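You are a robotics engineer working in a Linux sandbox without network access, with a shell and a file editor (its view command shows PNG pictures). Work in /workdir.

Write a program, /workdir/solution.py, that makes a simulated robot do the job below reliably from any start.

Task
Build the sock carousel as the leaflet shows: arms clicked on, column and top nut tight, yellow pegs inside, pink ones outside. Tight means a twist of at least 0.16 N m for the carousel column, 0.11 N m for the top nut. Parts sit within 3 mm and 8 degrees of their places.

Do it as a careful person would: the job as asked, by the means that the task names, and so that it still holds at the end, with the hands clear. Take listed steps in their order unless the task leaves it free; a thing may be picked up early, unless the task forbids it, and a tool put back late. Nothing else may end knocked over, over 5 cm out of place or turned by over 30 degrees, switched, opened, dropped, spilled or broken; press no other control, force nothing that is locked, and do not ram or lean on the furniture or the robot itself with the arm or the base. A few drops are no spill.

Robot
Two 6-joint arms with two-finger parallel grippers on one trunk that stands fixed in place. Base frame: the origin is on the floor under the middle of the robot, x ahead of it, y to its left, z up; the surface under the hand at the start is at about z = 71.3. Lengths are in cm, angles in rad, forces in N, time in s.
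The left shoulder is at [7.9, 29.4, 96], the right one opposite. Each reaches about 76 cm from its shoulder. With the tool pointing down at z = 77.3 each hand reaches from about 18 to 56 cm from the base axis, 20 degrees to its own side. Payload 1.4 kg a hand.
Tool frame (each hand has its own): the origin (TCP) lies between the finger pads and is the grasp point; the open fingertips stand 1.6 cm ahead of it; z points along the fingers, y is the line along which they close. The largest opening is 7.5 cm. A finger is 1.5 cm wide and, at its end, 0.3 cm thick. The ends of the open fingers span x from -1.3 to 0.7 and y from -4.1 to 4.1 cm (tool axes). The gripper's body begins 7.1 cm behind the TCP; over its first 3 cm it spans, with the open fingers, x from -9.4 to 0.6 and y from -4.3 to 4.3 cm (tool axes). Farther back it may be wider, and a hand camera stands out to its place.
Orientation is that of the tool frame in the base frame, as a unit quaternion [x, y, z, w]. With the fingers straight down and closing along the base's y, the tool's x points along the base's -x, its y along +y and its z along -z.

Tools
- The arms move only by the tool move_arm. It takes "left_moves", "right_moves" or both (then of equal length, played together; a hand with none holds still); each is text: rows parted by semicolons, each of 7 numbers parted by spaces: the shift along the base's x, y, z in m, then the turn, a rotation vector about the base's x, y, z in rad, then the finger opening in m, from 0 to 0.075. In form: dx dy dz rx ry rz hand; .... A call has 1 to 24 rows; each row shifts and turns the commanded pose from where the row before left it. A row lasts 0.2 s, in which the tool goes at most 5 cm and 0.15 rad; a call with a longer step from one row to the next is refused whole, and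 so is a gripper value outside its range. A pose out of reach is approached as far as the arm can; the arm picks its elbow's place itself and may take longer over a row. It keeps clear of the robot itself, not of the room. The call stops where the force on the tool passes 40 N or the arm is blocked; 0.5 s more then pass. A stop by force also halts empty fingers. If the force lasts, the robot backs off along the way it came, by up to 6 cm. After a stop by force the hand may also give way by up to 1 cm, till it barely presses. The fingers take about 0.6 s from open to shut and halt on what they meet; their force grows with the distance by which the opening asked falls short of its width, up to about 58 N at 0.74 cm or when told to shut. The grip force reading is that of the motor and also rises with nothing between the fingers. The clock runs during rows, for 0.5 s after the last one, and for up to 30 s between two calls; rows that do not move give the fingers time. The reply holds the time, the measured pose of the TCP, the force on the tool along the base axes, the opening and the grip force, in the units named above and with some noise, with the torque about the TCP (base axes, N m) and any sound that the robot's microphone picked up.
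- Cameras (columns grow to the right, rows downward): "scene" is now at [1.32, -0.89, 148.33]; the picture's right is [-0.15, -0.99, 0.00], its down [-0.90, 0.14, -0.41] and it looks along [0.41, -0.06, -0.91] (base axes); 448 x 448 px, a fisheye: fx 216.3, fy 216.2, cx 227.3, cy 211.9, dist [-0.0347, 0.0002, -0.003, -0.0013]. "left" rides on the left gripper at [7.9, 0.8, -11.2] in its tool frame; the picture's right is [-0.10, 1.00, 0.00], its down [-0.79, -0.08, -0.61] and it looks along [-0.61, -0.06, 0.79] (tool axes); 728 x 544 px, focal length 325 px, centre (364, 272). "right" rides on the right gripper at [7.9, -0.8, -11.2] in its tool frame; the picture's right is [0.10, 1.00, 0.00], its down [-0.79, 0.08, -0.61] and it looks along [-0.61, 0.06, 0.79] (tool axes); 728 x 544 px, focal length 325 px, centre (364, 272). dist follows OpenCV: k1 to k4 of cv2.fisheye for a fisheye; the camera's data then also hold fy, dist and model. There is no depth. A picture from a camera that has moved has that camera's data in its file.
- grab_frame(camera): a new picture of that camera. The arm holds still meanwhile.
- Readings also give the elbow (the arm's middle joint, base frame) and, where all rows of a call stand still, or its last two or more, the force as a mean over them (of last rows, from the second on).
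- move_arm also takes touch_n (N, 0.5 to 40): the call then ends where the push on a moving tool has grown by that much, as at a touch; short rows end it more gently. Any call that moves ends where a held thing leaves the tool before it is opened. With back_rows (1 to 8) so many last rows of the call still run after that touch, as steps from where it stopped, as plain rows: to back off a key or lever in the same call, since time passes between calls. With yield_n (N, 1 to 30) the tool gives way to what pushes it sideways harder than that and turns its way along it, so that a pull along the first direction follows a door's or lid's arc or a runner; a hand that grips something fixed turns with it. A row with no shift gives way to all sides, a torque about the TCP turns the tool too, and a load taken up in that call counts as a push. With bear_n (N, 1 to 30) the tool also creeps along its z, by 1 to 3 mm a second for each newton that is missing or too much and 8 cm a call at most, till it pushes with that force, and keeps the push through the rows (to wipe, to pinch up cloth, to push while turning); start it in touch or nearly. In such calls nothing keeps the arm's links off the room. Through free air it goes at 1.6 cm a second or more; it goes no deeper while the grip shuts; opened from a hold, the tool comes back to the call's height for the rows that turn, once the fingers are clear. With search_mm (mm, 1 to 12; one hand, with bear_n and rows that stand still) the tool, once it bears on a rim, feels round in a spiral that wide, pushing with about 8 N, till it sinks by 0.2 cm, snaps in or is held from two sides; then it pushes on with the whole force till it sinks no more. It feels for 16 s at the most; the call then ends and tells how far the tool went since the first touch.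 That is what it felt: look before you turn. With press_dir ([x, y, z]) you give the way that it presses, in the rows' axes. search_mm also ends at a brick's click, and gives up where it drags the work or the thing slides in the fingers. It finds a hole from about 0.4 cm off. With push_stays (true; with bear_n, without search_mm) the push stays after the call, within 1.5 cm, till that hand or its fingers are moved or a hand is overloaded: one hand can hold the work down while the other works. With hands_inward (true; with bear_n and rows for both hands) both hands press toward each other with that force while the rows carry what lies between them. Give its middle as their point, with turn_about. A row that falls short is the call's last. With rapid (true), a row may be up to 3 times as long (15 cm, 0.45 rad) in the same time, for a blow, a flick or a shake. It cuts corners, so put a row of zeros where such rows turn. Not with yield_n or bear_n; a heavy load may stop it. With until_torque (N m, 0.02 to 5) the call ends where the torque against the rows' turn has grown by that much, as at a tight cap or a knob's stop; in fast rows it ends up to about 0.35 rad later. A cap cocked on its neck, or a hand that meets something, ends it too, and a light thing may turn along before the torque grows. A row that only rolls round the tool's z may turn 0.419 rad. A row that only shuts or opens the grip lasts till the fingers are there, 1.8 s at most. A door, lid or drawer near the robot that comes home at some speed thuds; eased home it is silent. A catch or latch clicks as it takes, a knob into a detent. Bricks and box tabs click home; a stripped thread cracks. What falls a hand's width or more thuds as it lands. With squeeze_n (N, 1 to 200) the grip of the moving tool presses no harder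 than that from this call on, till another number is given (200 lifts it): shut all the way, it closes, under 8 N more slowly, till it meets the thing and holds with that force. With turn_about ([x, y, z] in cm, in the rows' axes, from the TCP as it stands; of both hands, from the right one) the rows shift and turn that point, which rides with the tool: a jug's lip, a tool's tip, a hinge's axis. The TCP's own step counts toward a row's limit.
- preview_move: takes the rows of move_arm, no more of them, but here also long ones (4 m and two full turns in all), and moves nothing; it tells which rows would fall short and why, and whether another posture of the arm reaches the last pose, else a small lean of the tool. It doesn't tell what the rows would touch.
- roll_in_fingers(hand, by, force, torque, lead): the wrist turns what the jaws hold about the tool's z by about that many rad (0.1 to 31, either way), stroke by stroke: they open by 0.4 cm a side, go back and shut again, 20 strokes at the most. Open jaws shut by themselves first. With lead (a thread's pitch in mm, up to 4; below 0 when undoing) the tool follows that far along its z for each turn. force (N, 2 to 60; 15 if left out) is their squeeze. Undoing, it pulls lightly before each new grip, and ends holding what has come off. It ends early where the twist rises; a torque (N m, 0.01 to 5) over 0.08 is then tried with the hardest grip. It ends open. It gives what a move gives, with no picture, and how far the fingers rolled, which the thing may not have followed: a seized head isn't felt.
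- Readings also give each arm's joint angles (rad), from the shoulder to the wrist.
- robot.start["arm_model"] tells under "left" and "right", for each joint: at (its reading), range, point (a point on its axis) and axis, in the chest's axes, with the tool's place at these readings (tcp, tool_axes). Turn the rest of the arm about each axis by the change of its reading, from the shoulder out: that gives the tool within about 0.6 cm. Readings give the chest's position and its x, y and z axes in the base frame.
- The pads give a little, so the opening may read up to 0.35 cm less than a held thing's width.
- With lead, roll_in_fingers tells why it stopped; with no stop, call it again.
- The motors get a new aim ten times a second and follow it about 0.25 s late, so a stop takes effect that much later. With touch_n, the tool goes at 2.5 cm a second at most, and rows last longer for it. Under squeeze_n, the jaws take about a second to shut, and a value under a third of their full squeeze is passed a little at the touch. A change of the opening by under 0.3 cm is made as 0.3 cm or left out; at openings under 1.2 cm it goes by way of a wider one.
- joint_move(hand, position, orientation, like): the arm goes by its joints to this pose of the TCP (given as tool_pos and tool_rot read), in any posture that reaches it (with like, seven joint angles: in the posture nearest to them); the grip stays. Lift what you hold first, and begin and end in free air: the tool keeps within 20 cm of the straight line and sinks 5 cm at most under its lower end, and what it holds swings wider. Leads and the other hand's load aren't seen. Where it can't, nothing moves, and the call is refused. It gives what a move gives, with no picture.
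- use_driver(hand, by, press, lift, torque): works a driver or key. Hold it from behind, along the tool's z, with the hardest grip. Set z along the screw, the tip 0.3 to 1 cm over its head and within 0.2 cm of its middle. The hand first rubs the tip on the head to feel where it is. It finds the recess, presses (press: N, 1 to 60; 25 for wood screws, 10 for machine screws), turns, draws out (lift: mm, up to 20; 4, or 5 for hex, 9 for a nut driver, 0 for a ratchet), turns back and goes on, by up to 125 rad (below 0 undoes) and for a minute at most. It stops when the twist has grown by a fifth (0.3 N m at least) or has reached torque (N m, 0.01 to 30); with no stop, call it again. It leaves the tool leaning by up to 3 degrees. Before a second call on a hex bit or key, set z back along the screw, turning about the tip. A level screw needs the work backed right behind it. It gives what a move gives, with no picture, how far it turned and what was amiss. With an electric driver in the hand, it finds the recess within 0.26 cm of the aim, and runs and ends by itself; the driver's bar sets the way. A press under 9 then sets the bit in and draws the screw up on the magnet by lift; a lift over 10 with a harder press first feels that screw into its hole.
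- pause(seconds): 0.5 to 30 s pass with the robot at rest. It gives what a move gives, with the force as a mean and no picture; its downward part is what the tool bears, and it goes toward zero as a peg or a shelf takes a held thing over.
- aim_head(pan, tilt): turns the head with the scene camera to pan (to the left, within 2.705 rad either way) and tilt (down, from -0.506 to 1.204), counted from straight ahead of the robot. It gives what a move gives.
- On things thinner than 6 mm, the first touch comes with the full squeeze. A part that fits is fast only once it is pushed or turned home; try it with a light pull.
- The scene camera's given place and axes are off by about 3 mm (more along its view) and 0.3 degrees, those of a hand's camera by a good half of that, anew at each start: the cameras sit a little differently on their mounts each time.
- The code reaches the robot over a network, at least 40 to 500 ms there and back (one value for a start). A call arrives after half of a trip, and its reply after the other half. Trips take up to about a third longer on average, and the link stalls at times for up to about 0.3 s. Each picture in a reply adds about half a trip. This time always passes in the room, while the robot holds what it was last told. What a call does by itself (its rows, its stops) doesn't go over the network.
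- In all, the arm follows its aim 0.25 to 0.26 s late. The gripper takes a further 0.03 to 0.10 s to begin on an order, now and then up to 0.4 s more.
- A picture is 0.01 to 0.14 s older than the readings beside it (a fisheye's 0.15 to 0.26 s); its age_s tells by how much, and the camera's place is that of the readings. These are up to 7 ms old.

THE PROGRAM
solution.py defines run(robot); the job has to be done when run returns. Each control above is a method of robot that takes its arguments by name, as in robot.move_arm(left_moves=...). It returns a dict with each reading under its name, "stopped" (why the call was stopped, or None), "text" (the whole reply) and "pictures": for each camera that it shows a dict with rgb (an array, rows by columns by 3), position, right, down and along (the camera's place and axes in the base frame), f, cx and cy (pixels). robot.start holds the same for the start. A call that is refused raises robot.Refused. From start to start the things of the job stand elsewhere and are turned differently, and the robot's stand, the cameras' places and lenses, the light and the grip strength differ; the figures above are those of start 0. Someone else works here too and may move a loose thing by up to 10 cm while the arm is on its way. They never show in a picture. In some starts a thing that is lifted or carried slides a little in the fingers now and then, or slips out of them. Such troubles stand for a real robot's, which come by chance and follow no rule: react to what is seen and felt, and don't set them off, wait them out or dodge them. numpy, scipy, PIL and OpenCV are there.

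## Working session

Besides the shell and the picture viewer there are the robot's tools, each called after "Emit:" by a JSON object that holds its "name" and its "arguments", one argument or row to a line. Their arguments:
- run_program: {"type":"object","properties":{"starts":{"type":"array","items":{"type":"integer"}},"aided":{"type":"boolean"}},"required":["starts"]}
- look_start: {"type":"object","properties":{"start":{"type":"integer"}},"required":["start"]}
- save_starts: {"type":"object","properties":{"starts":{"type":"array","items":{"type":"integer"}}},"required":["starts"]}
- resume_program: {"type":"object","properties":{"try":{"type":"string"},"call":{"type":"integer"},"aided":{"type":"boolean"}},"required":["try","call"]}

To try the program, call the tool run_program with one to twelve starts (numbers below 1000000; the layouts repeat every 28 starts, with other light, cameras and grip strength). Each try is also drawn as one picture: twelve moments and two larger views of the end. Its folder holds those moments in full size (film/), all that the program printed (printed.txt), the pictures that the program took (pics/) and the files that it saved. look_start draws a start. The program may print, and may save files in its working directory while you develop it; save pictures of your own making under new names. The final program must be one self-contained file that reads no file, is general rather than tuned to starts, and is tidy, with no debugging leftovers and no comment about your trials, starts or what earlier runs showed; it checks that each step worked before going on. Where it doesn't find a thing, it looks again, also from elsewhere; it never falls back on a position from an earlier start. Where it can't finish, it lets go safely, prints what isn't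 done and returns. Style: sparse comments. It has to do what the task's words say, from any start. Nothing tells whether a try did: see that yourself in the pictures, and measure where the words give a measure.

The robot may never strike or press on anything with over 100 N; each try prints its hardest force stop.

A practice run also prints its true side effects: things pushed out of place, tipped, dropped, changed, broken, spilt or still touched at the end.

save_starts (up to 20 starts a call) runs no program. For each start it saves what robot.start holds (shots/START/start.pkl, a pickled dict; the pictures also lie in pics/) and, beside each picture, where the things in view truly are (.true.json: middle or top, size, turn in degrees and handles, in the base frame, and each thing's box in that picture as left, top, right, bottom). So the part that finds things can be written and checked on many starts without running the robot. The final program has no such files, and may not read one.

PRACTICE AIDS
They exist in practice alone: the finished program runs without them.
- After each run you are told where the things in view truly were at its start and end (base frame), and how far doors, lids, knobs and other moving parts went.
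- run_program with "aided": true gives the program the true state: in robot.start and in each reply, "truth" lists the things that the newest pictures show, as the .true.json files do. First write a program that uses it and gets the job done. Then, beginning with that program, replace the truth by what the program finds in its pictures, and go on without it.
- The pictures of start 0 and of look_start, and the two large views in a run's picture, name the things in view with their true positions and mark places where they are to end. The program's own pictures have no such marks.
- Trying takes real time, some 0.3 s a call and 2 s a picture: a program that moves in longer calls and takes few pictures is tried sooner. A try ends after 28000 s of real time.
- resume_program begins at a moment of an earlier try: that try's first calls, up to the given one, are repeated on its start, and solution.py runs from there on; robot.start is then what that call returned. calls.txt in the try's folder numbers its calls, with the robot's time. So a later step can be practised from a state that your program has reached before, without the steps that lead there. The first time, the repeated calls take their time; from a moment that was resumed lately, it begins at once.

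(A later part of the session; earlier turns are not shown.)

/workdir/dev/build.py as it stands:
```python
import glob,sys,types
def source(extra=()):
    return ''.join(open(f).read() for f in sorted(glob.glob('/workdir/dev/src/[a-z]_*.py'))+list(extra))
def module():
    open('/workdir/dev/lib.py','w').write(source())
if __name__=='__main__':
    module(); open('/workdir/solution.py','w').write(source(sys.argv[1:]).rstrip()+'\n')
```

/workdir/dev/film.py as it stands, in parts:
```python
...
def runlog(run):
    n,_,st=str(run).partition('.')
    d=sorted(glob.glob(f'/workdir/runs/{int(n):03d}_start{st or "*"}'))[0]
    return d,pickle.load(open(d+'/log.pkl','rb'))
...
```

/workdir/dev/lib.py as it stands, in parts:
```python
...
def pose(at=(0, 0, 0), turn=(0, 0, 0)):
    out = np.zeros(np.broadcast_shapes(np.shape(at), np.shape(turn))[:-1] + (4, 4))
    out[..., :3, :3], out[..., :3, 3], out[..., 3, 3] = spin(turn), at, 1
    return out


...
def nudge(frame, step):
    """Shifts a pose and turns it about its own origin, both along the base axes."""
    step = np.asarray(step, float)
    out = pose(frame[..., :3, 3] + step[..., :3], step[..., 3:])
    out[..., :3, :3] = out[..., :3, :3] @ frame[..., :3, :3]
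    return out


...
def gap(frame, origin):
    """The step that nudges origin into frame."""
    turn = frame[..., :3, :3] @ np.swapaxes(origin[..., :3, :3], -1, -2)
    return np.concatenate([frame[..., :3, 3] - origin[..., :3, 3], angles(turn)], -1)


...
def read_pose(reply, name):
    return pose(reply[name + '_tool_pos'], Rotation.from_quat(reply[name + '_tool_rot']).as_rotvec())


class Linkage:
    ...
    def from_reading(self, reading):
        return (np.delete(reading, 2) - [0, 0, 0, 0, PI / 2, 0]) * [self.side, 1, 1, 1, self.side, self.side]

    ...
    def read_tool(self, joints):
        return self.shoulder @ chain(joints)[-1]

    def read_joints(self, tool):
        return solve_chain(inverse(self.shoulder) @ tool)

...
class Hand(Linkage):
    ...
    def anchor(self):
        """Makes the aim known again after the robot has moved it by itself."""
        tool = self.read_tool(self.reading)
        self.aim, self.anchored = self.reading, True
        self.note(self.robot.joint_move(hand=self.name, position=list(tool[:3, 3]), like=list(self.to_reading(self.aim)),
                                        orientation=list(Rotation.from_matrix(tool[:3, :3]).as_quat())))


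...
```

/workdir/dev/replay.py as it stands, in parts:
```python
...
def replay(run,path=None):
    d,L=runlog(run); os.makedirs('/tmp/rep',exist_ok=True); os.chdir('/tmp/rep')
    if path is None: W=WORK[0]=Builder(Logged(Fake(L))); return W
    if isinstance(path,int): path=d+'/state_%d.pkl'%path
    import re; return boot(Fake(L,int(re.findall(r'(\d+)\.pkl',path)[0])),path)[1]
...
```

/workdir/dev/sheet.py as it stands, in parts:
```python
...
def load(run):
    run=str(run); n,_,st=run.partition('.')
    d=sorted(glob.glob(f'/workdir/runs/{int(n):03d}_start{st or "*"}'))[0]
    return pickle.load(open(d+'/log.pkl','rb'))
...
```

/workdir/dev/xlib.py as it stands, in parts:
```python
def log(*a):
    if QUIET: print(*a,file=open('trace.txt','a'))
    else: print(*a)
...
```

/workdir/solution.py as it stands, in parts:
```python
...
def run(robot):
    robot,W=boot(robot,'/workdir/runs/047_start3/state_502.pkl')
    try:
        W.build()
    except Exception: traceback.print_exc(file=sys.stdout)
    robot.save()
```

```bash
cd /workdir && cat dev/src/d_arm.py; cat dev/devrun.py dev/xlib.py
```

```text
# ---------------------------------------------------------------- the arms' geometry

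UPPER_ARM, FOREARM, WRIST, SHOULDER_OFFSET, ELBOW_BEND = 26.4, 25.22, 7.44, 2.0, 0.2403
FLANGE = pose([4.4, 0, 16.6])
LINKS = pose([(0, 0, 0), (SHOULDER_OFFSET, 0, 0), (0, 0, UPPER_ARM), (0, 0, FOREARM), (0, 0, WRIST), (0, 0, 0)])
AXES = np.array([Z, Y, Y, Y, X, Z])
BENDS = np.array([0, 0, -ELBOW_BEND, ELBOW_BEND, 0, 0])
# mass in kg, the link that bears it and its place on that link
MASSES = [(1.3, 1, (0, 0, 13)), (0.9, 2, (0, 0, 13)), (0.4, 3, (0, 0, 4)), (0.4, 4, (0, 0, 3.5)), (0.7, 5, (1.8, 0, 9))]
# what the readings may be off by: joint zeros, shoulder's pose, camera's mount, flex per N m, play
ERROR_SPREAD = np.r_[[0.035] * 6, 0.8, 0.8, 0.8, 0.015, 0.015, 0.001, [0.17] * 3, [0.003] * 3,
                     1e-5, 0.002, 0.003, 0.008, 0.015, 1e-5, [0.001] * 6]
USUAL_ERRORS = np.r_[np.zeros(18), 0, 0.0007, 0, 0.008, 0.008, 0, -0.0028, -0.001, -0.0002, -0.0006, -0.0011, -0.0012]


def chain(joints):
    """The poses of the six links and of the tool, seen from the shoulder."""
    frames = [np.eye(4)]
    for k in range(6):
        frames.append(frames[-1] @ LINKS[k] @ about(AXES[k], joints[..., k] + BENDS[k]))
    return frames[1:] + [frames[-1] @ FLANGE]


def solve_chain(tool):
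    """The joints that put the tool there; nan where it is out of reach."""
    wrist = point(tool, -FLANGE[:3, 3])
    swing = heading(wrist)
    local = spin(np.multiply.outer(-swing, Z)) @ tool[..., :3, :3]
    pitch = np.arctan2(local[..., 0, 2], local[..., 2, 2]) % (2 * PI)
    out = length(wrist[..., :2]) - SHOULDER_OFFSET - WRIST * np.sin(pitch)
    up = wrist[..., 2] - WRIST * np.cos(pitch)
    cosine = (out ** 2 + up ** 2 - UPPER_ARM ** 2 - FOREARM ** 2) / (2 * UPPER_ARM * FOREARM)
    elbow = np.arccos(np.where(np.abs(cosine) < 1, cosine, np.nan))
    lift = np.arctan2(out, up) - np.arctan2(FOREARM * np.sin(elbow), UPPER_ARM + FOREARM * np.cos(elbow))
    return np.stack([swing, lift, elbow + ELBOW_BEND, pitch - lift - elbow - ELBOW_BEND,
                     np.arcsin(-local[..., 1, 2].clip(-1, 1)), np.arctan2(local[..., 1, 0], local[..., 1, 1])], -1)


def weight_torques(joints):
    links, torques = chain(joints), np.zeros_like(joints)
    for mass, bearer, place in MASSES:
        centre = point(links[bearer], place)
        for k in range(bearer + 1):
            moment = np.cross(centre - links[k][..., :3, 3], -0.0981 * mass * Z)
            torques[..., k] += (moment * (links[k][..., :3, :3] @ AXES[k])).sum(-1)
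    return torques


def read_pose(reply, name):
    return pose(reply[name + '_tool_pos'], Rotation.from_quat(reply[name + '_tool_rot']).as_rotvec())


class Linkage:
    """One arm: where its readings put the tool, and where the tool truly is by the errors learnt so far."""

    def __init__(self, name, start):
        model = start['arm_model'][name]
        self.name, self.side = name, model['axis'][0][2]
        self.shoulder = pose(np.round(start['chest position'], 1) + [*model['point'][0][:2], 0])
        self.low, self.high = np.sort([self.from_reading(ends) for ends in np.array(model['range']).T], 0)
        self.low[2] = 0.42
        self.mount = inverse(read_pose(start, name)) @ camera_pose(start['pictures'][name])
        self.errors = USUAL_ERRORS.copy()

    def from_reading(self, reading):
        return (np.delete(reading, 2) - [0, 0, 0, 0, PI / 2, 0]) * [self.side, 1, 1, 1, self.side, self.side]

    def to_reading(self, joints):
        return np.insert(joints * [self.side, 1, 1, 1, self.side, self.side] + [0, 0, 0, 0, PI / 2, 0], 2, 0)

    def read_tool(self, joints):
        return self.shoulder @ chain(joints)[-1]

    def read_joints(self, tool):
        return solve_chain(inverse(self.shoulder) @ tool)

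    def base(self, errors):
        return self.shoulder @ pose(errors[..., 6:9], errors[..., 9:12])

    def links(self, joints, gears=0.0, errors=None):
        """gears tells for each joint, from -1 to 1, at which end of its play the motor stands."""
        errors = self.errors if errors is None else errors
        base = self.base(errors)
        return [base @ frame for frame in chain(joints + self.bias(joints, errors) + errors[..., 24:] * gears)]

    @staticmethod
    def bias(joints, errors):
        return errors[..., :6] + errors[..., 18:24] * weight_torques(joints)

    def tool(self, joints):
        return self.links(joints)[-1]

    def lens(self, errors=None):
        errors = self.errors if errors is None else errors
        return self.mount @ pose(errors[..., 12:15], errors[..., 15:18])

    def camera(self, joints, gears, errors):
        return self.links(joints, gears, errors)[-1] @ self.lens(errors)

    def joints_for(self, tool):
        true = solve_chain(inverse(self.base(self.errors)) @ tool)
        return true - self.bias(np.nan_to_num(true) - self.errors[:6], self.errors)

    def leeway(self, joints):
        """How far the nearest joint is from its limit."""
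        return np.nan_to_num(np.minimum(joints - self.low, self.high - joints).min(-1), nan=-1)


# ---------------------------------------------------------------- the map

@dataclass(eq=False)
class Part:
    """votes: the evidence that a lying column points the way its frame has it."""
    kind: Kind
    frame: np.ndarray
    merit: float = 0.0
    seen_at: int = 0
    looks: int = 0
    rest: np.ndarray = None
    votes: float = 1.0

    @property
    def middle(self):
        return point(self.frame, self.kind.shape.middle)

    @property
    def upright(self):
        return self.frame[2, 2] > 0.97

    def overlaps(self, other):
        if (self.kind is BLOCK) != (other.kind is BLOCK):
            return False
        outlines = [cv2.convexHull(np.float32(carry(p.frame, p.kind.shape.corners)[:, :2])) for p in (self, other)]
        return cv2.intersectConvexConvex(*outlines)[0] > 0.3 * min(map(cv2.contourArea, outlines))


@dataclass
class View:
    """What one picture told: (part, its pose seen from the camera, the information on that) for each part."""
    arm: Linkage
    joints: np.ndarray
    gears: np.ndarray
    camera: np.ndarray
    notes: list = field(default_factory=list)


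def measurement(picture, sighting, part):
    axes, result = both(picture.camera[:3, :3]), sighting.fit
    spread = np.linalg.inv(result.information + stiffness([3, 3, 3, 0.6, 0.6, 0.6]))
    frame = part.kind.like(nudge(result.frame, spread @ result.pull), part.frame)
    floor = np.diag(np.square([0.02, 0.02, 0.004 * picture.depth(part.middle), 0.01, 0.01, 0.01]))
    return part, inverse(picture.camera) @ frame, np.linalg.inv(axes.T @ spread @ axes + floor)


class Map:
    """The loose things on the table. Seeing them from many postures also reveals the arms' errors."""

    def __init__(self, room, arms):
        self.room, self.arms, self.parts, self.views, self.clock = room, arms, [], [], 0

    def of(self, kind):
        return [part for part in self.parts if part.kind is kind]

    def sure(self, kind):
        return [part for part in self.of(kind) if part.looks and part.merit > 0.5]

    def put(self, kind, frame, merit, old=None):
        self.parts = [part for part in self.parts if part is not old] + [Part(kind, frame, merit, looks=1, rest=frame)]

    def prune(self, loose):
        """Drops doubles, and doubtful parts beyond the number of their kind that is loose."""
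        ranked, self.parts = sorted(self.parts, key=lambda part: -part.merit), []
        for part in ranked:
            spare = len(self.sure(part.kind)) >= loose(part.kind) and part.merit < 0.7
            if not spare and not any(part.overlaps(other) for other in self.parts):
                self.parts.append(part)

    def common_shift(self, sightings, slack):
        offers = [(part.middle - point(s.frame, s.kind.shape.middle), k)
                  for k, s in enumerate(sightings) for part in self.of(s.kind)]
        offers = [(shift * (X + Y), k) for shift, k in offers if length(shift) < max(5 * slack, 2)]

        def support(shift):
            near = [(k, length(other - shift)) for other, k in offers]
            return sum(max(np.exp(-d * d / 2) for j, d in near if j == k) for k in {k for k, _ in near})
        return max([np.zeros(3)] + [shift for shift, _ in offers], key=lambda s: support(s) - 0.1 * length(s))

    def absorb(self, picture, sightings, slack):
        self.clock += 1
        shift, news = self.common_shift(sightings, slack), []
        for sighting in sightings:
            frame, kind = shifted(sighting.frame, shift), sighting.kind
            middle = point(frame, kind.shape.middle)
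            depth = picture.depth(middle)
            merit = sighting.score * min(1, sighting.seen + 0.1) * min(1, 25 / depth) ** 0.5
            if kind is COLUMN and self.outvoted(frame, sighting.vote, slack + 0.02 * depth):
                continue
            same = [part for part in self.of(kind)
                    if part.seen_at < self.clock and self.agrees(part, frame, slack + 0.02 * depth)]
            sighting.part = min(same, key=lambda other: length(other.middle - middle), default=None)
            if sighting.part:
                sighting.part.merit, sighting.part.seen_at = max(sighting.part.merit, merit), self.clock
                sighting.part.votes += sighting.vote
            else:
                news.append((sighting, Part(kind, frame, merit, self.clock, rest=frame, votes=sighting.vote)))
        if slack <= 0.5:
            self.parts = [part for part in self.parts if part.seen_at == self.clock
                          or not self.is_gone(picture, replace(part, frame=shifted(part.frame, -shift)))]
        for sighting, part in news:
            rivals = [other for other in self.parts if self.clash(picture, part, other, slack)]
            sure = sighting.score > 0.75 and sighting.seen > 0.8 and part.merit > 0.6
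            if all(other.seen_at < self.clock and (sure or part.merit > 0.9 * other.merit) for other in rivals):
                self.parts = [other for other in self.parts if other not in rivals] + [part]
                sighting.part = part
        for sighting in sightings:
            if sighting.part:
                sighting.part.looks += picture.view.arm is not None
                if sighting.score > 0.65 and (picture.view.arm is not None or sighting.kind not in PEGS.values()):
                    picture.view.notes.append(measurement(picture, sighting, sighting.part))
        if picture.view.notes:
            self.views.append(picture.view)

    def outvoted(self, frame, vote, slack):
        """Whether a column is known to lie the other way round; if this vote tips the scale, that one is dropped."""
        for part in self.of(COLUMN):
            if self.agrees(part, frame @ END_FOR_END, slack):
                part.votes, part.seen_at = part.votes - vote, self.clock
                if part.votes >= 0:
                    return True
                self.parts.remove(part)
        return False

    def clash(self, picture, new, old, slack):
        """Whether the two would stand in each other's place, or are drawn from the same patch of the picture."""
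        if length(new.middle - old.middle) > new.kind.shape.radius + old.kind.shape.radius + 3:
            return False
        if new.overlaps(old):
            return True
        if new.kind.colour != old.kind.colour or old.seen_at == self.clock:
            return False
        a, b = (picture.draw(part.kind.shape, part.frame) for part in (new, old))
        return (a & b).sum() > 0.4 * min(a.sum(), b.sum()) or length(new.middle - old.middle) < 1.2 + 0.7 * slack

    @staticmethod
    def agrees(part, frame, slack):
        kind = part.kind
        step = gap(kind.like(frame, part.frame), part.frame)
        return (length(step[3:]) < 0.15 + 0.5 / kind.shape.radius
                and length(step[:3]) < 0.2 + 1.2 * slack + (part.looks < 2))

    @staticmethod
    def is_gone(picture, part):
        shape = part.kind.shape
        if not 2 + shape.radius < picture.depth(part.middle) < 45:
            return False
        body = picture.draw(shape, part.frame)
        shown = body & picture.free
        return (shown.sum() > max(60, 0.4 * body.sum()) and picture.masks['table'][shown].mean() > 0.6
                and picture.masks[part.kind.colour][shown].mean() < 0.3)

    def adjust(self, rounds=3):
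        """Least squares over the arms' errors and the parts' poses, with each camera's own jitter folded in."""
        parts = list({note[0]: None for view in self.views for note in view.notes})
        size = len(ERROR_SPREAD)
        slots = {arm: size * k + np.arange(size) for k, arm in enumerate(self.arms)}
        slots.update({part: size * len(self.arms) + 6 * k + np.arange(6) for k, part in enumerate(parts)})
        total = size * len(self.arms) + 6 * len(parts)
        for _ in range(rounds):
            normal, pull = np.zeros((total, total)), np.zeros(total)

            def add(index, rows, weight, miss):
                normal[np.ix_(index, index)] += rows.T @ weight @ rows
                pull[index] -= rows.T @ weight @ miss
            for arm in self.arms:
                add(slots[arm], np.eye(size), np.diag(ERROR_SPREAD ** -2.0), arm.errors - USUAL_ERRORS)
            for part in parts:
                give = 1 if part.upright else 5
                add(slots[part], np.eye(6), stiffness([30, 30, 0.02 * give, 0.005 * give, 0.005 * give, 3]),
                    gap(part.frame, part.rest))
            for view, camera, slopes in self.cameras():
                count = len(view.notes)
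                frames = np.array([note[0].frame for note in view.notes])
                miss = gap(inverse(camera) @ frames, np.array([note[1] for note in view.notes])).ravel()
                axes = both(camera[:3, :3]).T
                by_camera = -(axes @ lever(frames[:, :3, 3] - camera[:3, 3])).reshape(-1, 6)
                jitter = stiffness([0.06] * 3 + [0.0025] * 3 if view.arm else [0.4, 0.4, 0.7] + [0.006] * 3)
                trust = np.ones(count)
                for _ in range(3):
                    weight = np.zeros((count, 6, count, 6))
                    for k, note in enumerate(view.notes):
                        weight[k, :, k] = trust[k] * note[2]
                    weight = weight.reshape(6 * count, -1)
                    gain = np.linalg.solve(jitter + by_camera.T @ weight @ by_camera, by_camera.T @ weight)
                    rest = (miss - by_camera @ gain @ miss).reshape(-1, 6)
                    trust = np.array([1 / (1 + r @ note[2] @ r / 15) for r, note in zip(rest, view.notes)])
                rows, index = np.kron(np.eye(count), axes), np.concatenate([slots[note[0]] for note in view.notes])
                if view.arm:
                    rows, index = np.c_[rows, by_camera @ slopes], np.r_[index, slots[view.arm]]
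                add(index, rows, weight - weight @ by_camera @ gain, miss)
            step = np.linalg.solve(normal, pull)
            for arm in self.arms:
                arm.errors = arm.errors + step[slots[arm]]
            for part in parts:
                part.frame = nudge(part.frame, step[slots[part]])

    def cameras(self):
        for arm in [None] + self.arms:
            views = [view for view in self.views if view.arm is arm]
            if arm is None:
                yield from ((view, view.camera, None) for view in views)
            elif views:
                trials = arm.errors + np.vstack([np.zeros(len(ERROR_SPREAD)), 1e-5 * np.eye(len(ERROR_SPREAD))])
                joints, gears = (np.array([[getattr(view, key)] for view in views]) for key in ('joints', 'gears'))
                cameras = arm.camera(joints, gears, trials)
                slopes = np.swapaxes(gap(cameras[:, 1:], cameras[:, :1]), 1, 2) / 1e-5
                yield from zip(views, cameras[:, 0], slopes)

import pickle,time,sys,io,traceback
np.set_printoptions(precision=2,suppress=True,linewidth=200)
class Logged:
    def __init__(s,robot,base=0):
        s._r=robot; s.start=robot.start; s.Refused=robot.Refused; s.log=[]; s.n=base; s.truth=robot.start.get('truth')
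    def __getattr__(s,name):
        def f(**kw):
            try: r=getattr(s._r,name)(**kw)
            except s.Refused as e:
                s.n+=1; s.log.append(dict(kind=name,kw=kw,refused=str(e),n=s.n)); raise
            s.n+=1; s.truth=r.get('truth',s.truth); d=dict(r)
            if d.get('pictures'): d['pictures']={c:dict(p,rgb=cv2.imencode('.png',p['rgb'])[1]) for c,p in d['pictures'].items()}
            s.log.append(dict(kind=name,kw=kw,r=d,n=s.n)); return r
        return f
    def save(s): pickle.dump(dict(start=s.start,log=s.log),open('log.pkl','wb'))
def _registry():
    g=globals(); reg={'kind%d'%i:k for i,k in enumerate(KINDS)}
    reg.update({'cls'+n:v for n,v in g.items() if isinstance(v,type) and v.__module__==Hand.__module__})
    return reg
def dump_state(obj,name):
    reg={id(v):k for k,v in _registry().items()}
    class P(pickle.Pickler):
        def persistent_id(s,o):
            if isinstance(o,Logged): return 'robot'
            if isinstance(o,(Picture,Heights)): return 'none'
            return reg.get(id(o))
    P(open(name,'wb')).dump(obj)
def load_state(name,robot):
    reg=_registry(); reg['robot']=robot; reg['none']=None
    class U(pickle.Unpickler):
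        def persistent_load(s,k): return reg[k]
    return U(open(name,'rb')).load()
def true_things(robot,word): return [t for t in robot.truth or [] if word in t['name']]
def log(*a):
    if QUIET: print(*a,file=open('trace.txt','a'))
    else: print(*a)
QUIET=True
def tr(robot,*words): return [(x['centre'],x['yaw'],x['tilt'],x['foot_top_z'][0]) for w in words for x in true_things(robot,w) if 'thumb' not in x['name']]
def near(robot,word,p,r=4): return [(x['centre'],x['yaw'],x['tilt'],x['foot_top_z'][0]) for x in true_things(robot,word) if length(np.array(x['centre'])[:2]-p[:2])<r and x['centre'][2]>p[2]-5]
def trace(*a):
    W=WORK[0]
    log('[%d]'%W.robot.n if W else '',*['%.2f'%x if isinstance(x,float) else x for x in a])
def say(h,tag,word=None):
    r=h.reply; t=r['text']; extra=[l for l in t.split('\n') if not l.startswith(('left','right','time','chest','head'))]
    print('[%d] %s t=%.0f'%(h.robot.n,tag,r['time_s']),h.here[:3,3],'lag',np.round((h.joints-h.aim)*100,1),'w %.2f F'%h.width,h.force,'T',h.torque,'|',' '.join(extra)[:200],near(h.robot,word,h.here[:3,3]) if word else '')
def boot(robot,path):
    import re
    robot=Logged(robot,int(re.findall(r'(\d+)\.pkl',path)[0])); W=load_state(path,robot); WORK[0]=W
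    for h in W.hands:
        if not hasattr(h,'gears'): h.gears=np.tanh((h.aim-h.reading)/0.003); h.heard=''
    for v in W.map.views:
        if not hasattr(v,'gears'): v.gears=None if v.lag is None else np.tanh(v.lag/0.003); W.map.old=True
    if W.map.__dict__.pop('old',0): W.map.adjust()
    W.__dict__.setdefault('tight',{COLUMN}); W.doubt=0
    if W.carousel: W.carousel.__dict__.setdefault('lost',False)
    for h in W.hands: h.__dict__.setdefault('last_held',np.full(3,-100.))
    if W.carousel: W.carousel.__dict__.setdefault('skews',np.zeros(4)); W.carousel.__dict__.setdefault('unchecked',[]); W.carousel.update()
    if hasattr(W.room,'frame'):
        L=pickle.load(open(path.rsplit('/',1)[0]+'/log.pkl','rb')); p=[e['r']['pictures']['scene'] for e in L['log'] if e['kw'].get('camera')=='scene'][0]
        W.room=W.map.room=Room(plan_view(dict(p,rgb=cv2.imdecode(p['rgb'],1)))); W.ground=Heights.ground(W.room,W.hands)
    return robot,W
def checkpoint(W,loud=True):
    dump_state(W,'state_%d.pkl'%W.robot.n); log('== state %d t=%.0f cpu=%.0f'%(W.robot.n,max(h.reply['time_s'] for h in W.hands),time.process_time()),[(k.name,i) for k,i in W.carousel.filled][-1:])
def report(W,robot=None):
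    for q in W.map.parts: print('  %-11s'%q.kind.name,q.middle,'%.0f'%(heading(q.frame[:3,0 if q.upright else 2])*57.3),q.upright,q.looks,'%.2f'%q.merit)
def overlay(p,items,box=(164,30,564,400),sc=2):
    x0,y0,x1,y1=box
    im=cv2.resize(np.uint8(p.rgb[y0:y1,x0:x1,::-1]),None,fx=sc,fy=sc,interpolation=cv2.INTER_CUBIC); im=np.uint8(255*(im/255.)**0.7)
    for shape,frame,col in items:
        eye=point(inverse(frame),p.eye); pts,_,_=shape.edges(eye,3*length(eye-shape.middle)/p.focal); pts=carry(frame,pts); pts=pts[p.shows(pts,shape)]
        for u in (p.project(pts)-[x0,y0]+0.5)*sc-0.5: cv2.circle(im,(int(u[0]*16),int(u[1]*16)),12,col,-1,cv2.LINE_AA,4)
    return im
def debug(hand,p,held=None,slot=None):
    W=WORK[0]; n=hand.robot.n; C=W.carousel; b,c=LAST[:2]; arm=LAST[2] if len(LAST)>2 else None
    im=overlay(p,([(hand.load.kind.shape,held,(0,0,255))] if held is not None else [])+[(C.stem,b.frame,(0,255,255))]+([(ARM.shape,arm.frame,(0,255,0))] if arm else [(C.rotor,c.frame,(0,255,0))] if c else []))
    m=' '.join('%.2f/%d'%(x.met,x.count) for x in (b,c,arm) if x)
    cv2.putText(im,'%d %s'%(n,m),(5,25),0,0.8,(255,255,0),2); cv2.imwrite('ov_%04d.jpg'%n,im)
    extra=''
    if held is not None and hand.load.kind is ARM:
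        hub=tr(hand.robot,'hub'); me=sorted(true_things(hand.robot,'carousel arm'),key=lambda x:length(np.array(x['centre'])-held[:3,3]))[:1]
        if hub and me: extra='SKEW seen %.1f true %.0f'%(-gap(slot,held)[5]*57.3,wrap(me[0]['yaw']-hub[0][1],90))
    if held is not None:
        kind=hand.load.kind; mid=point(held,kind.shape.middle); T=hand.robot.truth or []
        ref,word=(point(arm.frame,ARM.shape.middle),'carousel arm') if arm else (point(c.frame,HUB.shape.middle),'hub') if kind is ARM else (point(b.frame,FOOT.shape.middle),'foot')
        near1=lambda w,p:min([np.array(x['centre']) for x in T if w in x['name'] and 'block' not in x['name']]+[np.full(3,999.)],key=lambda q:length(q-p))
        sight=unit(point(held,FITTINGS[kind].lip)-p.eye); true=near1(kind.name.split()[-1],mid)-near1(word,ref); e=mid-ref-true; e0=point(hand.here@hand.load.taken,kind.shape.middle)-ref-true
        extra+=' ERR %s lean %.0f along %.2f prior %.2f lat %.2f'%(kind.name.split()[0],hand.load.move.grip.leans[0]*57.3,e@sight,e0@sight,length(e-e@sight*sight))
    log('   [%d] met'%n,m,'dz %.2f'%(b.frame[2,3]-74),'spun',C.spun[:3,3],np.round(angles(C.spun[:3,:3])*57.3,1),[t[1:3] for t in tr(hand.robot,'hub')],extra)
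WORK=[None]
```

```bash
cd /workdir && cat dev/replay.py; ls runs | tail -8; sed -n 560,580p runs/049_start3/calls.txt | cut -c1-400
```

```text
"""from replay import *; W=replay('41', 'state path'): a robot that gives back the logged replies in their order"""
import sys,glob,os; sys.path.insert(0,'/workdir/dev')
import build
exec(build.source(['/workdir/dev/devrun.py','/workdir/dev/xlib.py','/tmp/x.py']))
QUIET=False
from film import runlog,shots,dec
class End(Exception): pass
class Fake:
    class Refused(Exception): pass
    def __init__(s,L,first=0): s.start=L['start']; s.L=[e for e in L['log'] if e['n']>first]; s.k=0
    def __getattr__(s,name):
        def f(**kw):
            if s.k>=len(s.L): raise End()
            e=s.L[s.k]; s.k+=1
            if e['kind']!=name: raise End('call %d: %s, logged %s'%(e['n'],name,e['kind']))
            if 'r' not in e: raise s.Refused(e['refused'])
            return undo(e)
        return f
def undo(e):
    r=dict(e['r'])
    if r.get('pictures'): r['pictures']={c:dec(p) for c,p in r['pictures'].items()}
    return r
def replay(run,path=None):
    d,L=runlog(run); os.makedirs('/tmp/rep',exist_ok=True); os.chdir('/tmp/rep')
    if path is None: W=WORK[0]=Builder(Logged(Fake(L))); return W
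    if isinstance(path,int): path=d+'/state_%d.pkl'%path
    import re; return boot(Fake(L,int(re.findall(r'(\d+)\.pkl',path)[0])),path)[1]
def at(run,path,call):
    """the state at path, with the hands as they were at call, and that call's picture"""
    W=replay(run,path); d,L=runlog(run); pic=None
    for e in L['log']:
        if W.robot.n<e['n']<=call and 'r' in e:
            r=undo(e)
            if e['kind']!='grab_frame':
                for h in W.hands: h.note(r)
            elif e['n']==call:
                c=e['kw']['camera']; h=W.hands[c=='right']; shot=r['pictures'][c]; W.robot.truth=r.get('truth')
                if c=='scene': return W,None,plan_view(shot)
                h.read(h.reading,camera_pose(shot)@inverse(h.mount)); return W,h,h.develop(shot)
def tile(ims,nc,name='/workdir/dev/a.png'):
    ims=list(ims)
    while len(ims)%nc: ims.append(0*ims[0])
    cv2.imwrite(name,np.vstack([np.hstack(ims[i:i+nc]) for i in range(0,len(ims),nc)]))
def masks(p):
    im=np.uint8(p.rgb[...,::-1]*0.5)
    for k,c in dict(table=(120,60,0),teal=(200,200,0),pink=(180,100,255),yellow=(0,220,220),wood=(30,90,160),white=(255,255,255)).items(): im[p.masks[k]]=c
    im[~p.free]//=3; return im
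045_start16
046_start16
047_start1
047_start2
047_start3
047_start5
048_start2
049_start3
560 1010.3 s move_arm
561 1010.6 s grab_frame
562 1012.5 s move_arm
563 1013.9 s move_arm
564 1015.2 s move_arm
565 1016.7 s move_arm
566 1018.2 s move_arm
567 1019.3 s move_arm
568 1020.5 s move_arm
569 1021.9 s move_arm
570 1023.9 s move_arm
571 1025.0 s move_arm
572 1026.4 s move_arm
573 1026.7 s grab_frame
574 1031.5 s move_arm
575 1031.7 s grab_frame
576 1034.6 s move_arm
577 1036.6 s move_arm
578 1038.3 s move_arm
579 1038.6 s grab_frame
580 1040.1 s move_arm
```

```bash
cd /workdir && cat > /tmp/t1.py <<'E'
from replay import *
d,L=runlog('49')
for e in L['log']:
    if 566<=e['n']<=574 and e['kind']!='grab_frame':
        r=e['r']; print(e['n'],e['kind'],{k:(v if not isinstance(v,str) else v[:330]) for k,v in e['kw'].items()})
        print('    ',r['right_joint angles'],r['right_tool_pos'],r['right_wrist_force'],[l for l in r['text'].split('\n') if not l.startswith(('left_','right_','time','chest','head'))])
import glob,pickle
for f in sorted(glob.glob('/workdir/runs/04*/log.pkl')):
    L=pickle.load(open(f,'rb'))
    for e in L['log']:
        if 'r' in e and 'out of reach' in e['r'].get('text',''):
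            print(f[14:25],e['n'],[l for l in e['r']['text'].split('\n') if 'out of reach' in l][0][:260], e['r'][('left' if 'left_moves' in e['kw'] else 'right')+'_joint angles'])
E
dev/py /tmp/t1.py
```

```text
566 move_arm {'right_moves': '-0.000646 -0.000571 -0.003030 -0.001215 0.002159 -0.003846 0.000000; 0.000020 -0.000080 -0.003328 0.000405 -0.001280 0.001681 0.000000; -0.002408 0.002982 -0.003240 0.018240 0.012669 0.007912 0.000000'}
     [0.674, 0.503, 0.0, 1.548, 0.693, 1.468, -0.269] [40.59, -1.72, 89.36] [-0.2, 1.0, 13.5] ["right joints allow a turn about the tool's z of: [2.443, -1.745]"]
567 move_arm {'right_moves': '0.000518 -0.000677 0.003114 -0.004785 -0.002429 -0.002918 0.000000; -0.000005 -0.000083 -0.003903 0.000336 -0.001062 0.001501 0.000000'}
     [0.674, 0.501, 0.0, 1.548, 0.691, 1.468, -0.269] [40.6, -1.72, 89.36] [1.6, 1.2, 14.6] ["right joints allow a turn about the tool's z of: [2.443, -1.745]"]
568 move_arm {'right_moves': '-0.009505 -0.009549 -0.008056 -0.043342 0.042058 -0.004379 0.000000; -0.000121 -0.000170 -0.003852 0.000176 -0.000693 0.001502 0.000000'}
     [0.674, 0.503, 0.0, 1.55, 0.691, 1.468, -0.269] [40.54, -1.75, 89.28] [0.3, 1.3, 16.9] ["right joints allow a turn about the tool's z of: [2.443, -1.745]"]
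569 move_arm {'right_moves': '0.012269 0.010118 0.019407 0.042911 -0.054601 -0.000466 0.000000; 0.011393 0.009467 0.020689 0.043036 -0.054503 -0.000456 0.000000; 0.000000 0.000000 0.000000 0.000000 0.000000 0.000000 0.000000'}
     [0.674, 0.499, 0.0, 1.545, 0.695, 1.471, -0.269] [40.65, -1.76, 89.56] [-3.5, -2.7, 5.1] ["right joints allow a turn about the tool's z of: [2.443, -1.745]"]
570 move_arm {'right_moves': '0.000000 0.000000 0.000000 0.000000 0.000000 0.000000 0.025800; 0.000000 0.000000 0.000000 0.000000 0.000000 0.000000 0.025800'}
     [0.675, 0.497, 0.0, 1.543, 0.696, 1.471, -0.269] [40.62, -1.66, 89.69] [0.1, -0.2, -0.7] ["right hand out of reach, approached as far as the arm can: row 1 (row 1: the arm can't take that pose from this posture; short by 0.0 cm and 0.052 rad)", "right joints allow a turn about the tool's z of: [2.443, -1.745]"]
571 move_arm {'right_moves': '0.010332 0.008462 0.041536 0.056050 -0.071265 0.000593 0.025800; -0.000199 -0.000157 0.007505 -0.000015 0.000019 -0.000000 0.025800'}
     [0.672, 0.433, 0.0, 1.573, 0.675, 1.473, -0.271] [40.71, -1.8, 91.68] [1.2, 1.4, -0.9] ["right joints allow a turn about the tool's z of: [2.443, -1.745]"]
572 move_arm {'right_moves': '-0.000744 -0.000585 0.014911 0.033949 -0.043139 0.000000 0.025800; -0.000265 -0.000208 0.010003 -0.000015 0.000019 0.000000 0.025800; -0.000266 -0.000209 0.010001 -0.000011 0.000014 -0.000000 0.025800'}
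     [0.672, 0.365, 0.0, 1.557, 0.688, 1.475, -0.271] [40.96, -1.63, 94.97] [-0.3, -0.1, -2.0] ["right joints allow a turn about the tool's z of: [2.443, -1.745]"]
574 move_arm {'right_moves': '0.000000 0.000000 0.000000 0.000000 0.000000 0.000000 0.032800; 0.011812 -0.037027 -0.012849 0.023994 -0.022373 -0.119930 0.032800; 0.006791 -0.036628 -0.009581 -0.013029 0.027007 -0.100289 0.032800; 0.002966 -0.036275 -0.009441 -0.011281 0.027573 -0.100371 0.032800; -0.000755 -0.035517 -0.009290 -0.009526 0.028034 -0.100436 0.0'}
     [-0.127, 0.099, 0.0, 2.182, 0.555, 1.555, -0.084] [35.88, -33.91, 86.6] [3.7, -0.5, -0.5] ["right joints allow a turn about the tool's z of: [2.269, -2.094]"]
049_start3/ 570 right hand out of reach, approached as far as the arm can: row 1 (row 1: the arm can't take that pose from this posture; short by 0.0 cm and 0.052 rad) [0.675, 0.497, 0.0, 1.543, 0.696, 1.471, -0.269]
```

```bash
cd /workdir && cat > /tmp/t1.py <<'E'
from replay import *
d,L=runlog('49')
W=replay('49','/workdir/runs/047_start3/state_502.pkl'); h=W.hands[1]
T=h.read_tool(h.aim); print('leads',h.leads*1000)
for e in L['log']:
    if e['n']>502 and e['n']<=585 and e['kind']!='grab_frame' and 'r' in e:
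        r=e['r']
        if e['kind']=='joint_move':
            if e['kw']['hand']=='right': T=pose(e['kw']['position'],Rotation.from_quat(e['kw']['orientation']).as_rotvec()); print('anchor')
            continue
        if 'right_moves' not in e['kw']: continue
        for row in e['kw']['right_moves'].split(';'):
            v=np.array(row.split(),float); T=nudge(T,v[:6]*[100,100,100,1,1,1])
        q=h.from_reading(r['right_joint angles'])
        if e['n'] in range(522,533) or e['n']>=561: print(e['n'],np.round((h.read_joints(T)-q)*1000),np.round(gap(T,read_pose(r,'right'))*[1,1,1,100,100,100],1),r['right_wrist_force'],r['right_gripper_width'])
E
dev/py /tmp/t1.py
```

```text
leads [[ -9.83 -26.52 -12.24  -6.09 -13.34  -8.17]
 [  6.8   22.39   5.74   7.9   12.14   5.57]]
523 [ -8.  -0.  29. -11. -18. -11.] [-0.5 -0.3 -0.7  0.5  2.2  0.6] [2.3, 2.8, 4.3] 1.3
524 [ -6.  33.  26.  -4. -16.  -7.] [-0.8 -0.5 -1.7 -1.6  5.   0.5] [0.9, -0.2, 6.3] 1.3
525 [ -5.  36.  46. -31. -17.  -5.] [-0.9 -0.5 -2.2 -1.5  4.9  0.5] [0.6, 0.3, 13.3] 1.3
526 [ -5.  49.  60. -54.   6.   9.] [-0.8 -0.8 -2.9 -3.4  4.3 -1.4] [-0.4, -0.9, 16.4] 1.3
527 [ -1.  64.  64. -50.  -0.   6.] [-1.3 -0.9 -3.5 -4.1  6.8 -1. ] [-0.2, -1.4, 19.3] 1.3
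528 [ -3.  29.  14. -10.  -2.   6.] [-0.4 -0.3 -1.3 -1.7  3.2 -0.8] [-1.1, -1.3, 6.4] 1.3
529 [ -3.  31.  16. -12.  -2.   8.] [-0.4 -0.3 -1.4 -1.8  3.3 -1. ] [-0.3, -0.4, 0.1] 2.59
530 [ -3. -16. -15.  14.  -2.   6.] [ 0.2  0.1  0.9  1.3 -1.2 -0.7] [0.7, -0.3, -1.4] 2.59
531 [  0. -20. -15.  17.  -2.   8.] [-0.   0.   1.   1.2 -1.  -0.5] [0.0, -0.3, -2.8] 2.59
562 [-9. 20. 44. 26.  8. 12.] [-1.2 -1.6 -2.2 -6.   6.9 -2.2] [2.6, 1.8, 7.8] 1.3
563 [ -9.  57.  37.  36.  13. -13.] [-1.4 -1.9 -3.6 -9.3  9.1  0. ] [-1.0, 0.7, 8.9] 1.3
564 [ -9.  61.  36.  32.  15. -13.] [-1.4 -2.  -3.7 -9.6  9.1 -0.1] [-1.1, 0.4, 8.8] 1.3
565 [ -9.  57.  38.  34.  15. -13.] [-1.5 -2.  -3.6 -9.2  8.8  0. ] [-0.5, 1.3, 9.0] 1.3
566 [ -9.  64.  54.  10.  -5. -11.] [-1.8 -1.8 -4.3 -7.9 10.2  0.4] [-0.2, 1.0, 13.5] 1.3
567 [ -9.  67.  56.  10.   1. -11.] [-1.8 -1.9 -4.3 -8.3  9.9  0.2] [1.6, 1.2, 14.6] 1.3
568 [-10.  83.  71.  34.  10. -10.] [ -2.7  -2.9  -5.4 -12.6  14.   -0.1] [0.3, 1.3, 16.9] 1.3
569 [-8. 29. 14. 10.  7. -8.] [-0.4 -0.9 -1.7 -4.1  3.6 -0.3] [-3.5, -2.7, 5.1] 1.3
570 [-9. 31. 16.  9.  7. -8.] [-0.4 -1.  -1.8 -4.3  3.7 -0.5] [0.1, -0.2, -0.7] 2.59
571 [ -5.  27. -90.  84.   5.  -6.] [ 0.6 -0.   1.1 -1.9  1.2 -0.2] [1.2, 1.4, -0.9] 2.59
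572 [ -5.  26. -99. 110.   3.  -6.] [ 0.2 -0.3  1.3 -2.8  2.5 -0.2] [-0.3, -0.1, -2.0] 2.59
574 [ -7.  27. -48.  53.   5.  17.] [ 0.2 -0.3  0.3  0.4  3.1 -2.3] [3.7, -0.5, -0.5] 3.31
576 [ -1.  55. -54.  59.  -8.   3.] [-0.1  0.1 -0.5  1.7  6.  -0.1] [0.4, 0.5, 2.3] 3.31
577 [ -5.  52. -67.  84.  -4.   1.] [-0.1 -0.  -0.2  1.2  6.6 -0.2] [-0.5, 0.0, 0.2] 3.31
578 [ -4.  52. -67.  85.   5.   4.] [-0.2 -0.2 -0.1  0.3  7.  -0.9] [-0.4, -0.7, 0.7] 3.31
580 [ -7.  58. -68.  59.   7.  -6.] [ 0.4 -0.4 -0.4 -0.2  5.  -0.3] [-2.6, 1.9, 1.0] 3.31
581 [ -4.  51. -63.  76.   6.  -1.] [-0.1 -0.2 -0.3  0.3  6.4 -0.2] [-0.1, 0.2, 1.6] 3.31
582 [ -4.  51. -63.  76.   6.  -1.] [-0.1 -0.2 -0.3  0.4  6.4 -0.4] [-0.4, 0.8, 0.9] 3.31
583 [ -6.  51. -63.  76.   6.  -1.] [-0.1 -0.3 -0.3  0.4  6.4 -0.4] [-1.2, 0.5, 1.1] 3.31
584 [ -6.  51. -63.  76.   6.  -1.] [-0.1 -0.2 -0.3  0.4  6.4 -0.4] [-1.1, 0.6, 0.4] 1.3
585 [ -6.  22. -69.  90.   6.  -3.] [ 0.1 -0.3  0.8 -0.1  4.3 -0.6] [0.0, -1.1, -3.2] 1.3
```

```bash
cd /workdir && cat dev/ed.py; cat > /tmp/t1.py <<'E'
from replay import *
import glob,pickle
for f in sorted(glob.glob('/workdir/runs/04*/log.pkl')):
    L=pickle.load(open(f,'rb'))
    for e in L['log']:
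        if 'refused' in e: print(f[14:25],e['n'],e['kind'],e['refused'][:200])
        elif e['r'].get('stopped') and 'torque' not in e['r']['stopped']: print(f[14:25],e['n'],e['kind'],e['r']['stopped'][:200])
E
dev/py /tmp/t1.py; grep -n "move .*peg" runs/047_start*/trace.txt | grep None | cut -c1-200
```

```text
def sub(f,a,b,n=1):
    f='/workdir/dev/src/'+f if '/' not in f else f
    s=open(f).read(); assert s.count(a)>=1,(f,a); assert n==0 or s.count(a)==n,(f,a,s.count(a)); open(f,'w').write(s.replace(a,b))
def between(f,a,b,new):
    f='/workdir/dev/src/'+f if '/' not in f else f
    s=open(f).read(); i=s.index(a); j=s.index(b,i) if b else len(s); open(f,'w').write(s[:i]+new+s[j:])
047_start1/ 75 move_arm stopped in row 1 (right hand): the held thing left the tool; the commanded pose is now the measured onegrep: runs/047_start*/trace.txt: No such file or directory
```

```bash
cd /workdir && cat dev/sim.py dev/simall
```

```text
"""offline planning on true layouts: python3 dev/sim.py 'starts' [v]"""
import sys,time,json,pickle; sys.path.insert(0,'/workdir/dev')
import build
exec(build.source()); np.set_printoptions(precision=1,suppress=True,linewidth=200)
def trace(*a): pass
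NAMES={'weighted carousel foot':FOOT,'carousel hub':HUB,'carousel arm':ARM,'yellow sock peg':PEGS['yellow'],'pink sock peg':PEGS['pink'],'carousel column':COLUMN,'top nut':NUT,'peg block':BLOCK}
class Rob: pass
DB=pickle.load(open('/workdir/dev/truth.pkl','rb'))
def state(path):
    reg={'kind%d'%i:k for i,k in enumerate(KINDS)}; reg.update({'cls'+n:v for n,v in globals().items() if isinstance(v,type)}); reg['robot']=None; reg['none']=None
    class U(pickle.Unpickler):
        def persistent_load(s,k): return reg[k]
    return U(open(path,'rb')).load()
def world(s):
    W=state(DB[s]['state']); old=W.map.parts; W.map.parts=[]; W.doubt=0
    p=DB[s]['scene']; W.room=W.map.room=Room(plan_view(dict(p,rgb=cv2.imdecode(p['rgb'],1))))
    for t in DB[s]['things']:
        if t['name']=='carousel leaflet': W.room.leaflet=pose([*t['centre'][:2],74],heading(W.room.leaflet[:3,0])*Z)@pose(-9.65*X)
    W.ground=Heights.ground(W.room,W.hands)
    for h in W.hands: h.aim=h.reading=W.parking(h); h.errors=USUAL_ERRORS.copy()
    for t in DB[s]['things']:
        c=np.array(t['centre'])
        if t['name']=='weighted carousel foot': W.carousel=Carousel(c); W.carousel.spun=about(Z,W.random.uniform(0,PI/2))
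        elif t['name'] in NAMES:
            k=NAMES[t['name']]; rest=k.rests[0][0]; yaw=np.radians(t['yaw'])
            if k is COLUMN:
                m=[p for p in old if p.kind is COLUMN][0]; rest=UPRIGHT if t['tilt']<10 else rest; yaw=heading(m.frame[:3,2])
            f=lying_at(k,rest,yaw,c)
            if k in PEGS.values():
                if t['tilt']>20: f=pose(c)@about(Z,np.radians(LEAN_YAW))@about(X,np.radians(t['tilt']))@pose(-k.shape.middle)
                else: f=shifted(f,(t['foot_top_z'][0]-74)*Z)
            W.map.parts.append(Part(k,f,0.9,looks=3,rest=f))
    return W
LEAN_YAW=45
def picture(W,marks=(),k=6):
    H=W.heights(); im=np.uint8(255-np.clip((H.top-74)*25+40*(H.top>74),0,255)); im=cv2.cvtColor(im,cv2.COLOR_GRAY2BGR)
    P=lambda p:(int((p[1]-H.CORNER[1])/H.STEP),int((p[0]-H.CORNER[0])/H.STEP))
    for h in W.hands:
        for r in (56,66,72): cv2.circle(im,P(h.shoulder[:2,3]),int(r/H.STEP),(200,150,150),1)
    for q in W.map.parts:
        col={'yellow':(0,200,220),'pink':(180,100,255),'teal':(140,140,0),'wood':(30,90,160),'white':(255,100,0)}[q.kind.colour]
        cv2.fillConvexPoly(im,cv2.convexHull(np.int32([P(p) for p in carry(q.frame,q.kind.shape.corners)])),col)
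        if q.kind is ARM: cv2.circle(im,P(point(q.frame,[PIN_HOLE,0,0])),3,(0,0,0),-1)
    for p in marks: cv2.circle(im,P(p),22,(0,0,255),2)
    return np.ascontiguousarray(im[150:530,100:760][::-1,::-1])
if __name__=='__main__':
  ims=[]
  for s in eval(sys.argv[1]):
    t0=time.time()
    try: W=world(s)
    except Exception as e: print(s,'no world',repr(e)); continue
    C=W.carousel; out=[]; bad=[]; im0=None; marks=[]; W0=world(s)
    for kind in FITTINGS:
        n=0
        while W.loose(kind) and W.map.of(kind):
            try:
                m=(not C.count(ARM) and W.rescue()) or W.choose(kind); n+=1
                if n>8+kind.count: raise Trouble('loops')
            except Trouble as e:
                ps=list(W.map.of(kind)); bad.append((kind.name,str(e)[:20],[(p.middle[:2],int(min(length((p.middle-h.shoulder[:3,3])[:2]) for h in W.hands))) for p in ps])); marks+=[p.middle for p in ps]
                W.map.parts=[p for p in W.map.parts if p not in ps]; break
            if m.spin: out.append('s%.0f'%(m.spin*57.3)); C.spun=about(Z,m.spin)@C.spun
            out.append('%s%s%s%.0f:%.1f'%(kind.name[0].upper() if (m.index is not None) else '~>'[int(m.grip.widths[0]==0)]+m.part.kind.name[0],m.hand.name[0],'*' if m.grip.costs[0]-0.5*m.grip.leans[0]**2>0.1 else '',m.grip.leans[0]*57.3,m.cost))
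            if not m.grip.widths[0]:
                r=(m.part.middle-m.hand.shoulder[:3,3])[:2]; out[-1]+='[d%.0f roll%.0f way%.0f@%.0f yaw%.0f]'%(length(r),np.degrees(m.hand.joints_for(m.source@m.grip.frames[0])[5]),length(m.way),np.degrees(wrap(heading(m.way)-heading(r))),np.degrees(wrap(heading(m.part.frame[:3,0])-heading(r))))
            if (m.index is not None): W.map.parts.remove(m.part); C.filled.append((kind,m.index)); C.update()
            else: m.part.frame=m.target if m.grip.widths[0] else shifted(m.part.frame,m.way)
        while W.loose(kind): C.filled.append((kind,[i for i in range(4) if (kind,i) not in C.filled][0])); C.update()
    print(s,'%.0fs'%(time.time()-t0),' '.join(out),'\n     BAD %s'%bad if bad else '',flush=True)
    im=picture(W0,marks); cv2.putText(im,str(s),(5,25),0,0.9,(0,0,255),2); ims.append(im)
  while len(ims)%3: ims.append(0*ims[0])
  cv2.imwrite('/workdir/dev/%s.png'%(sys.argv[2] if len(sys.argv)>2 else 'a'),np.vstack([np.hstack(ims[i:i+3]) for i in range(0,len(ims),3)]))
#!/bin/bash
cd /workdir; A=${1:-"list(range(28))"}
(timeout 570 python3 dev/sim.py "$A[::2]" a > /tmp/s1.txt 2>&1 &  timeout 570 python3 dev/sim.py "$A[1::2]" b > /tmp/s2.txt 2>&1; wait); cat /tmp/s1.txt /tmp/s2.txt | cut -c1-${2:-330}
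```

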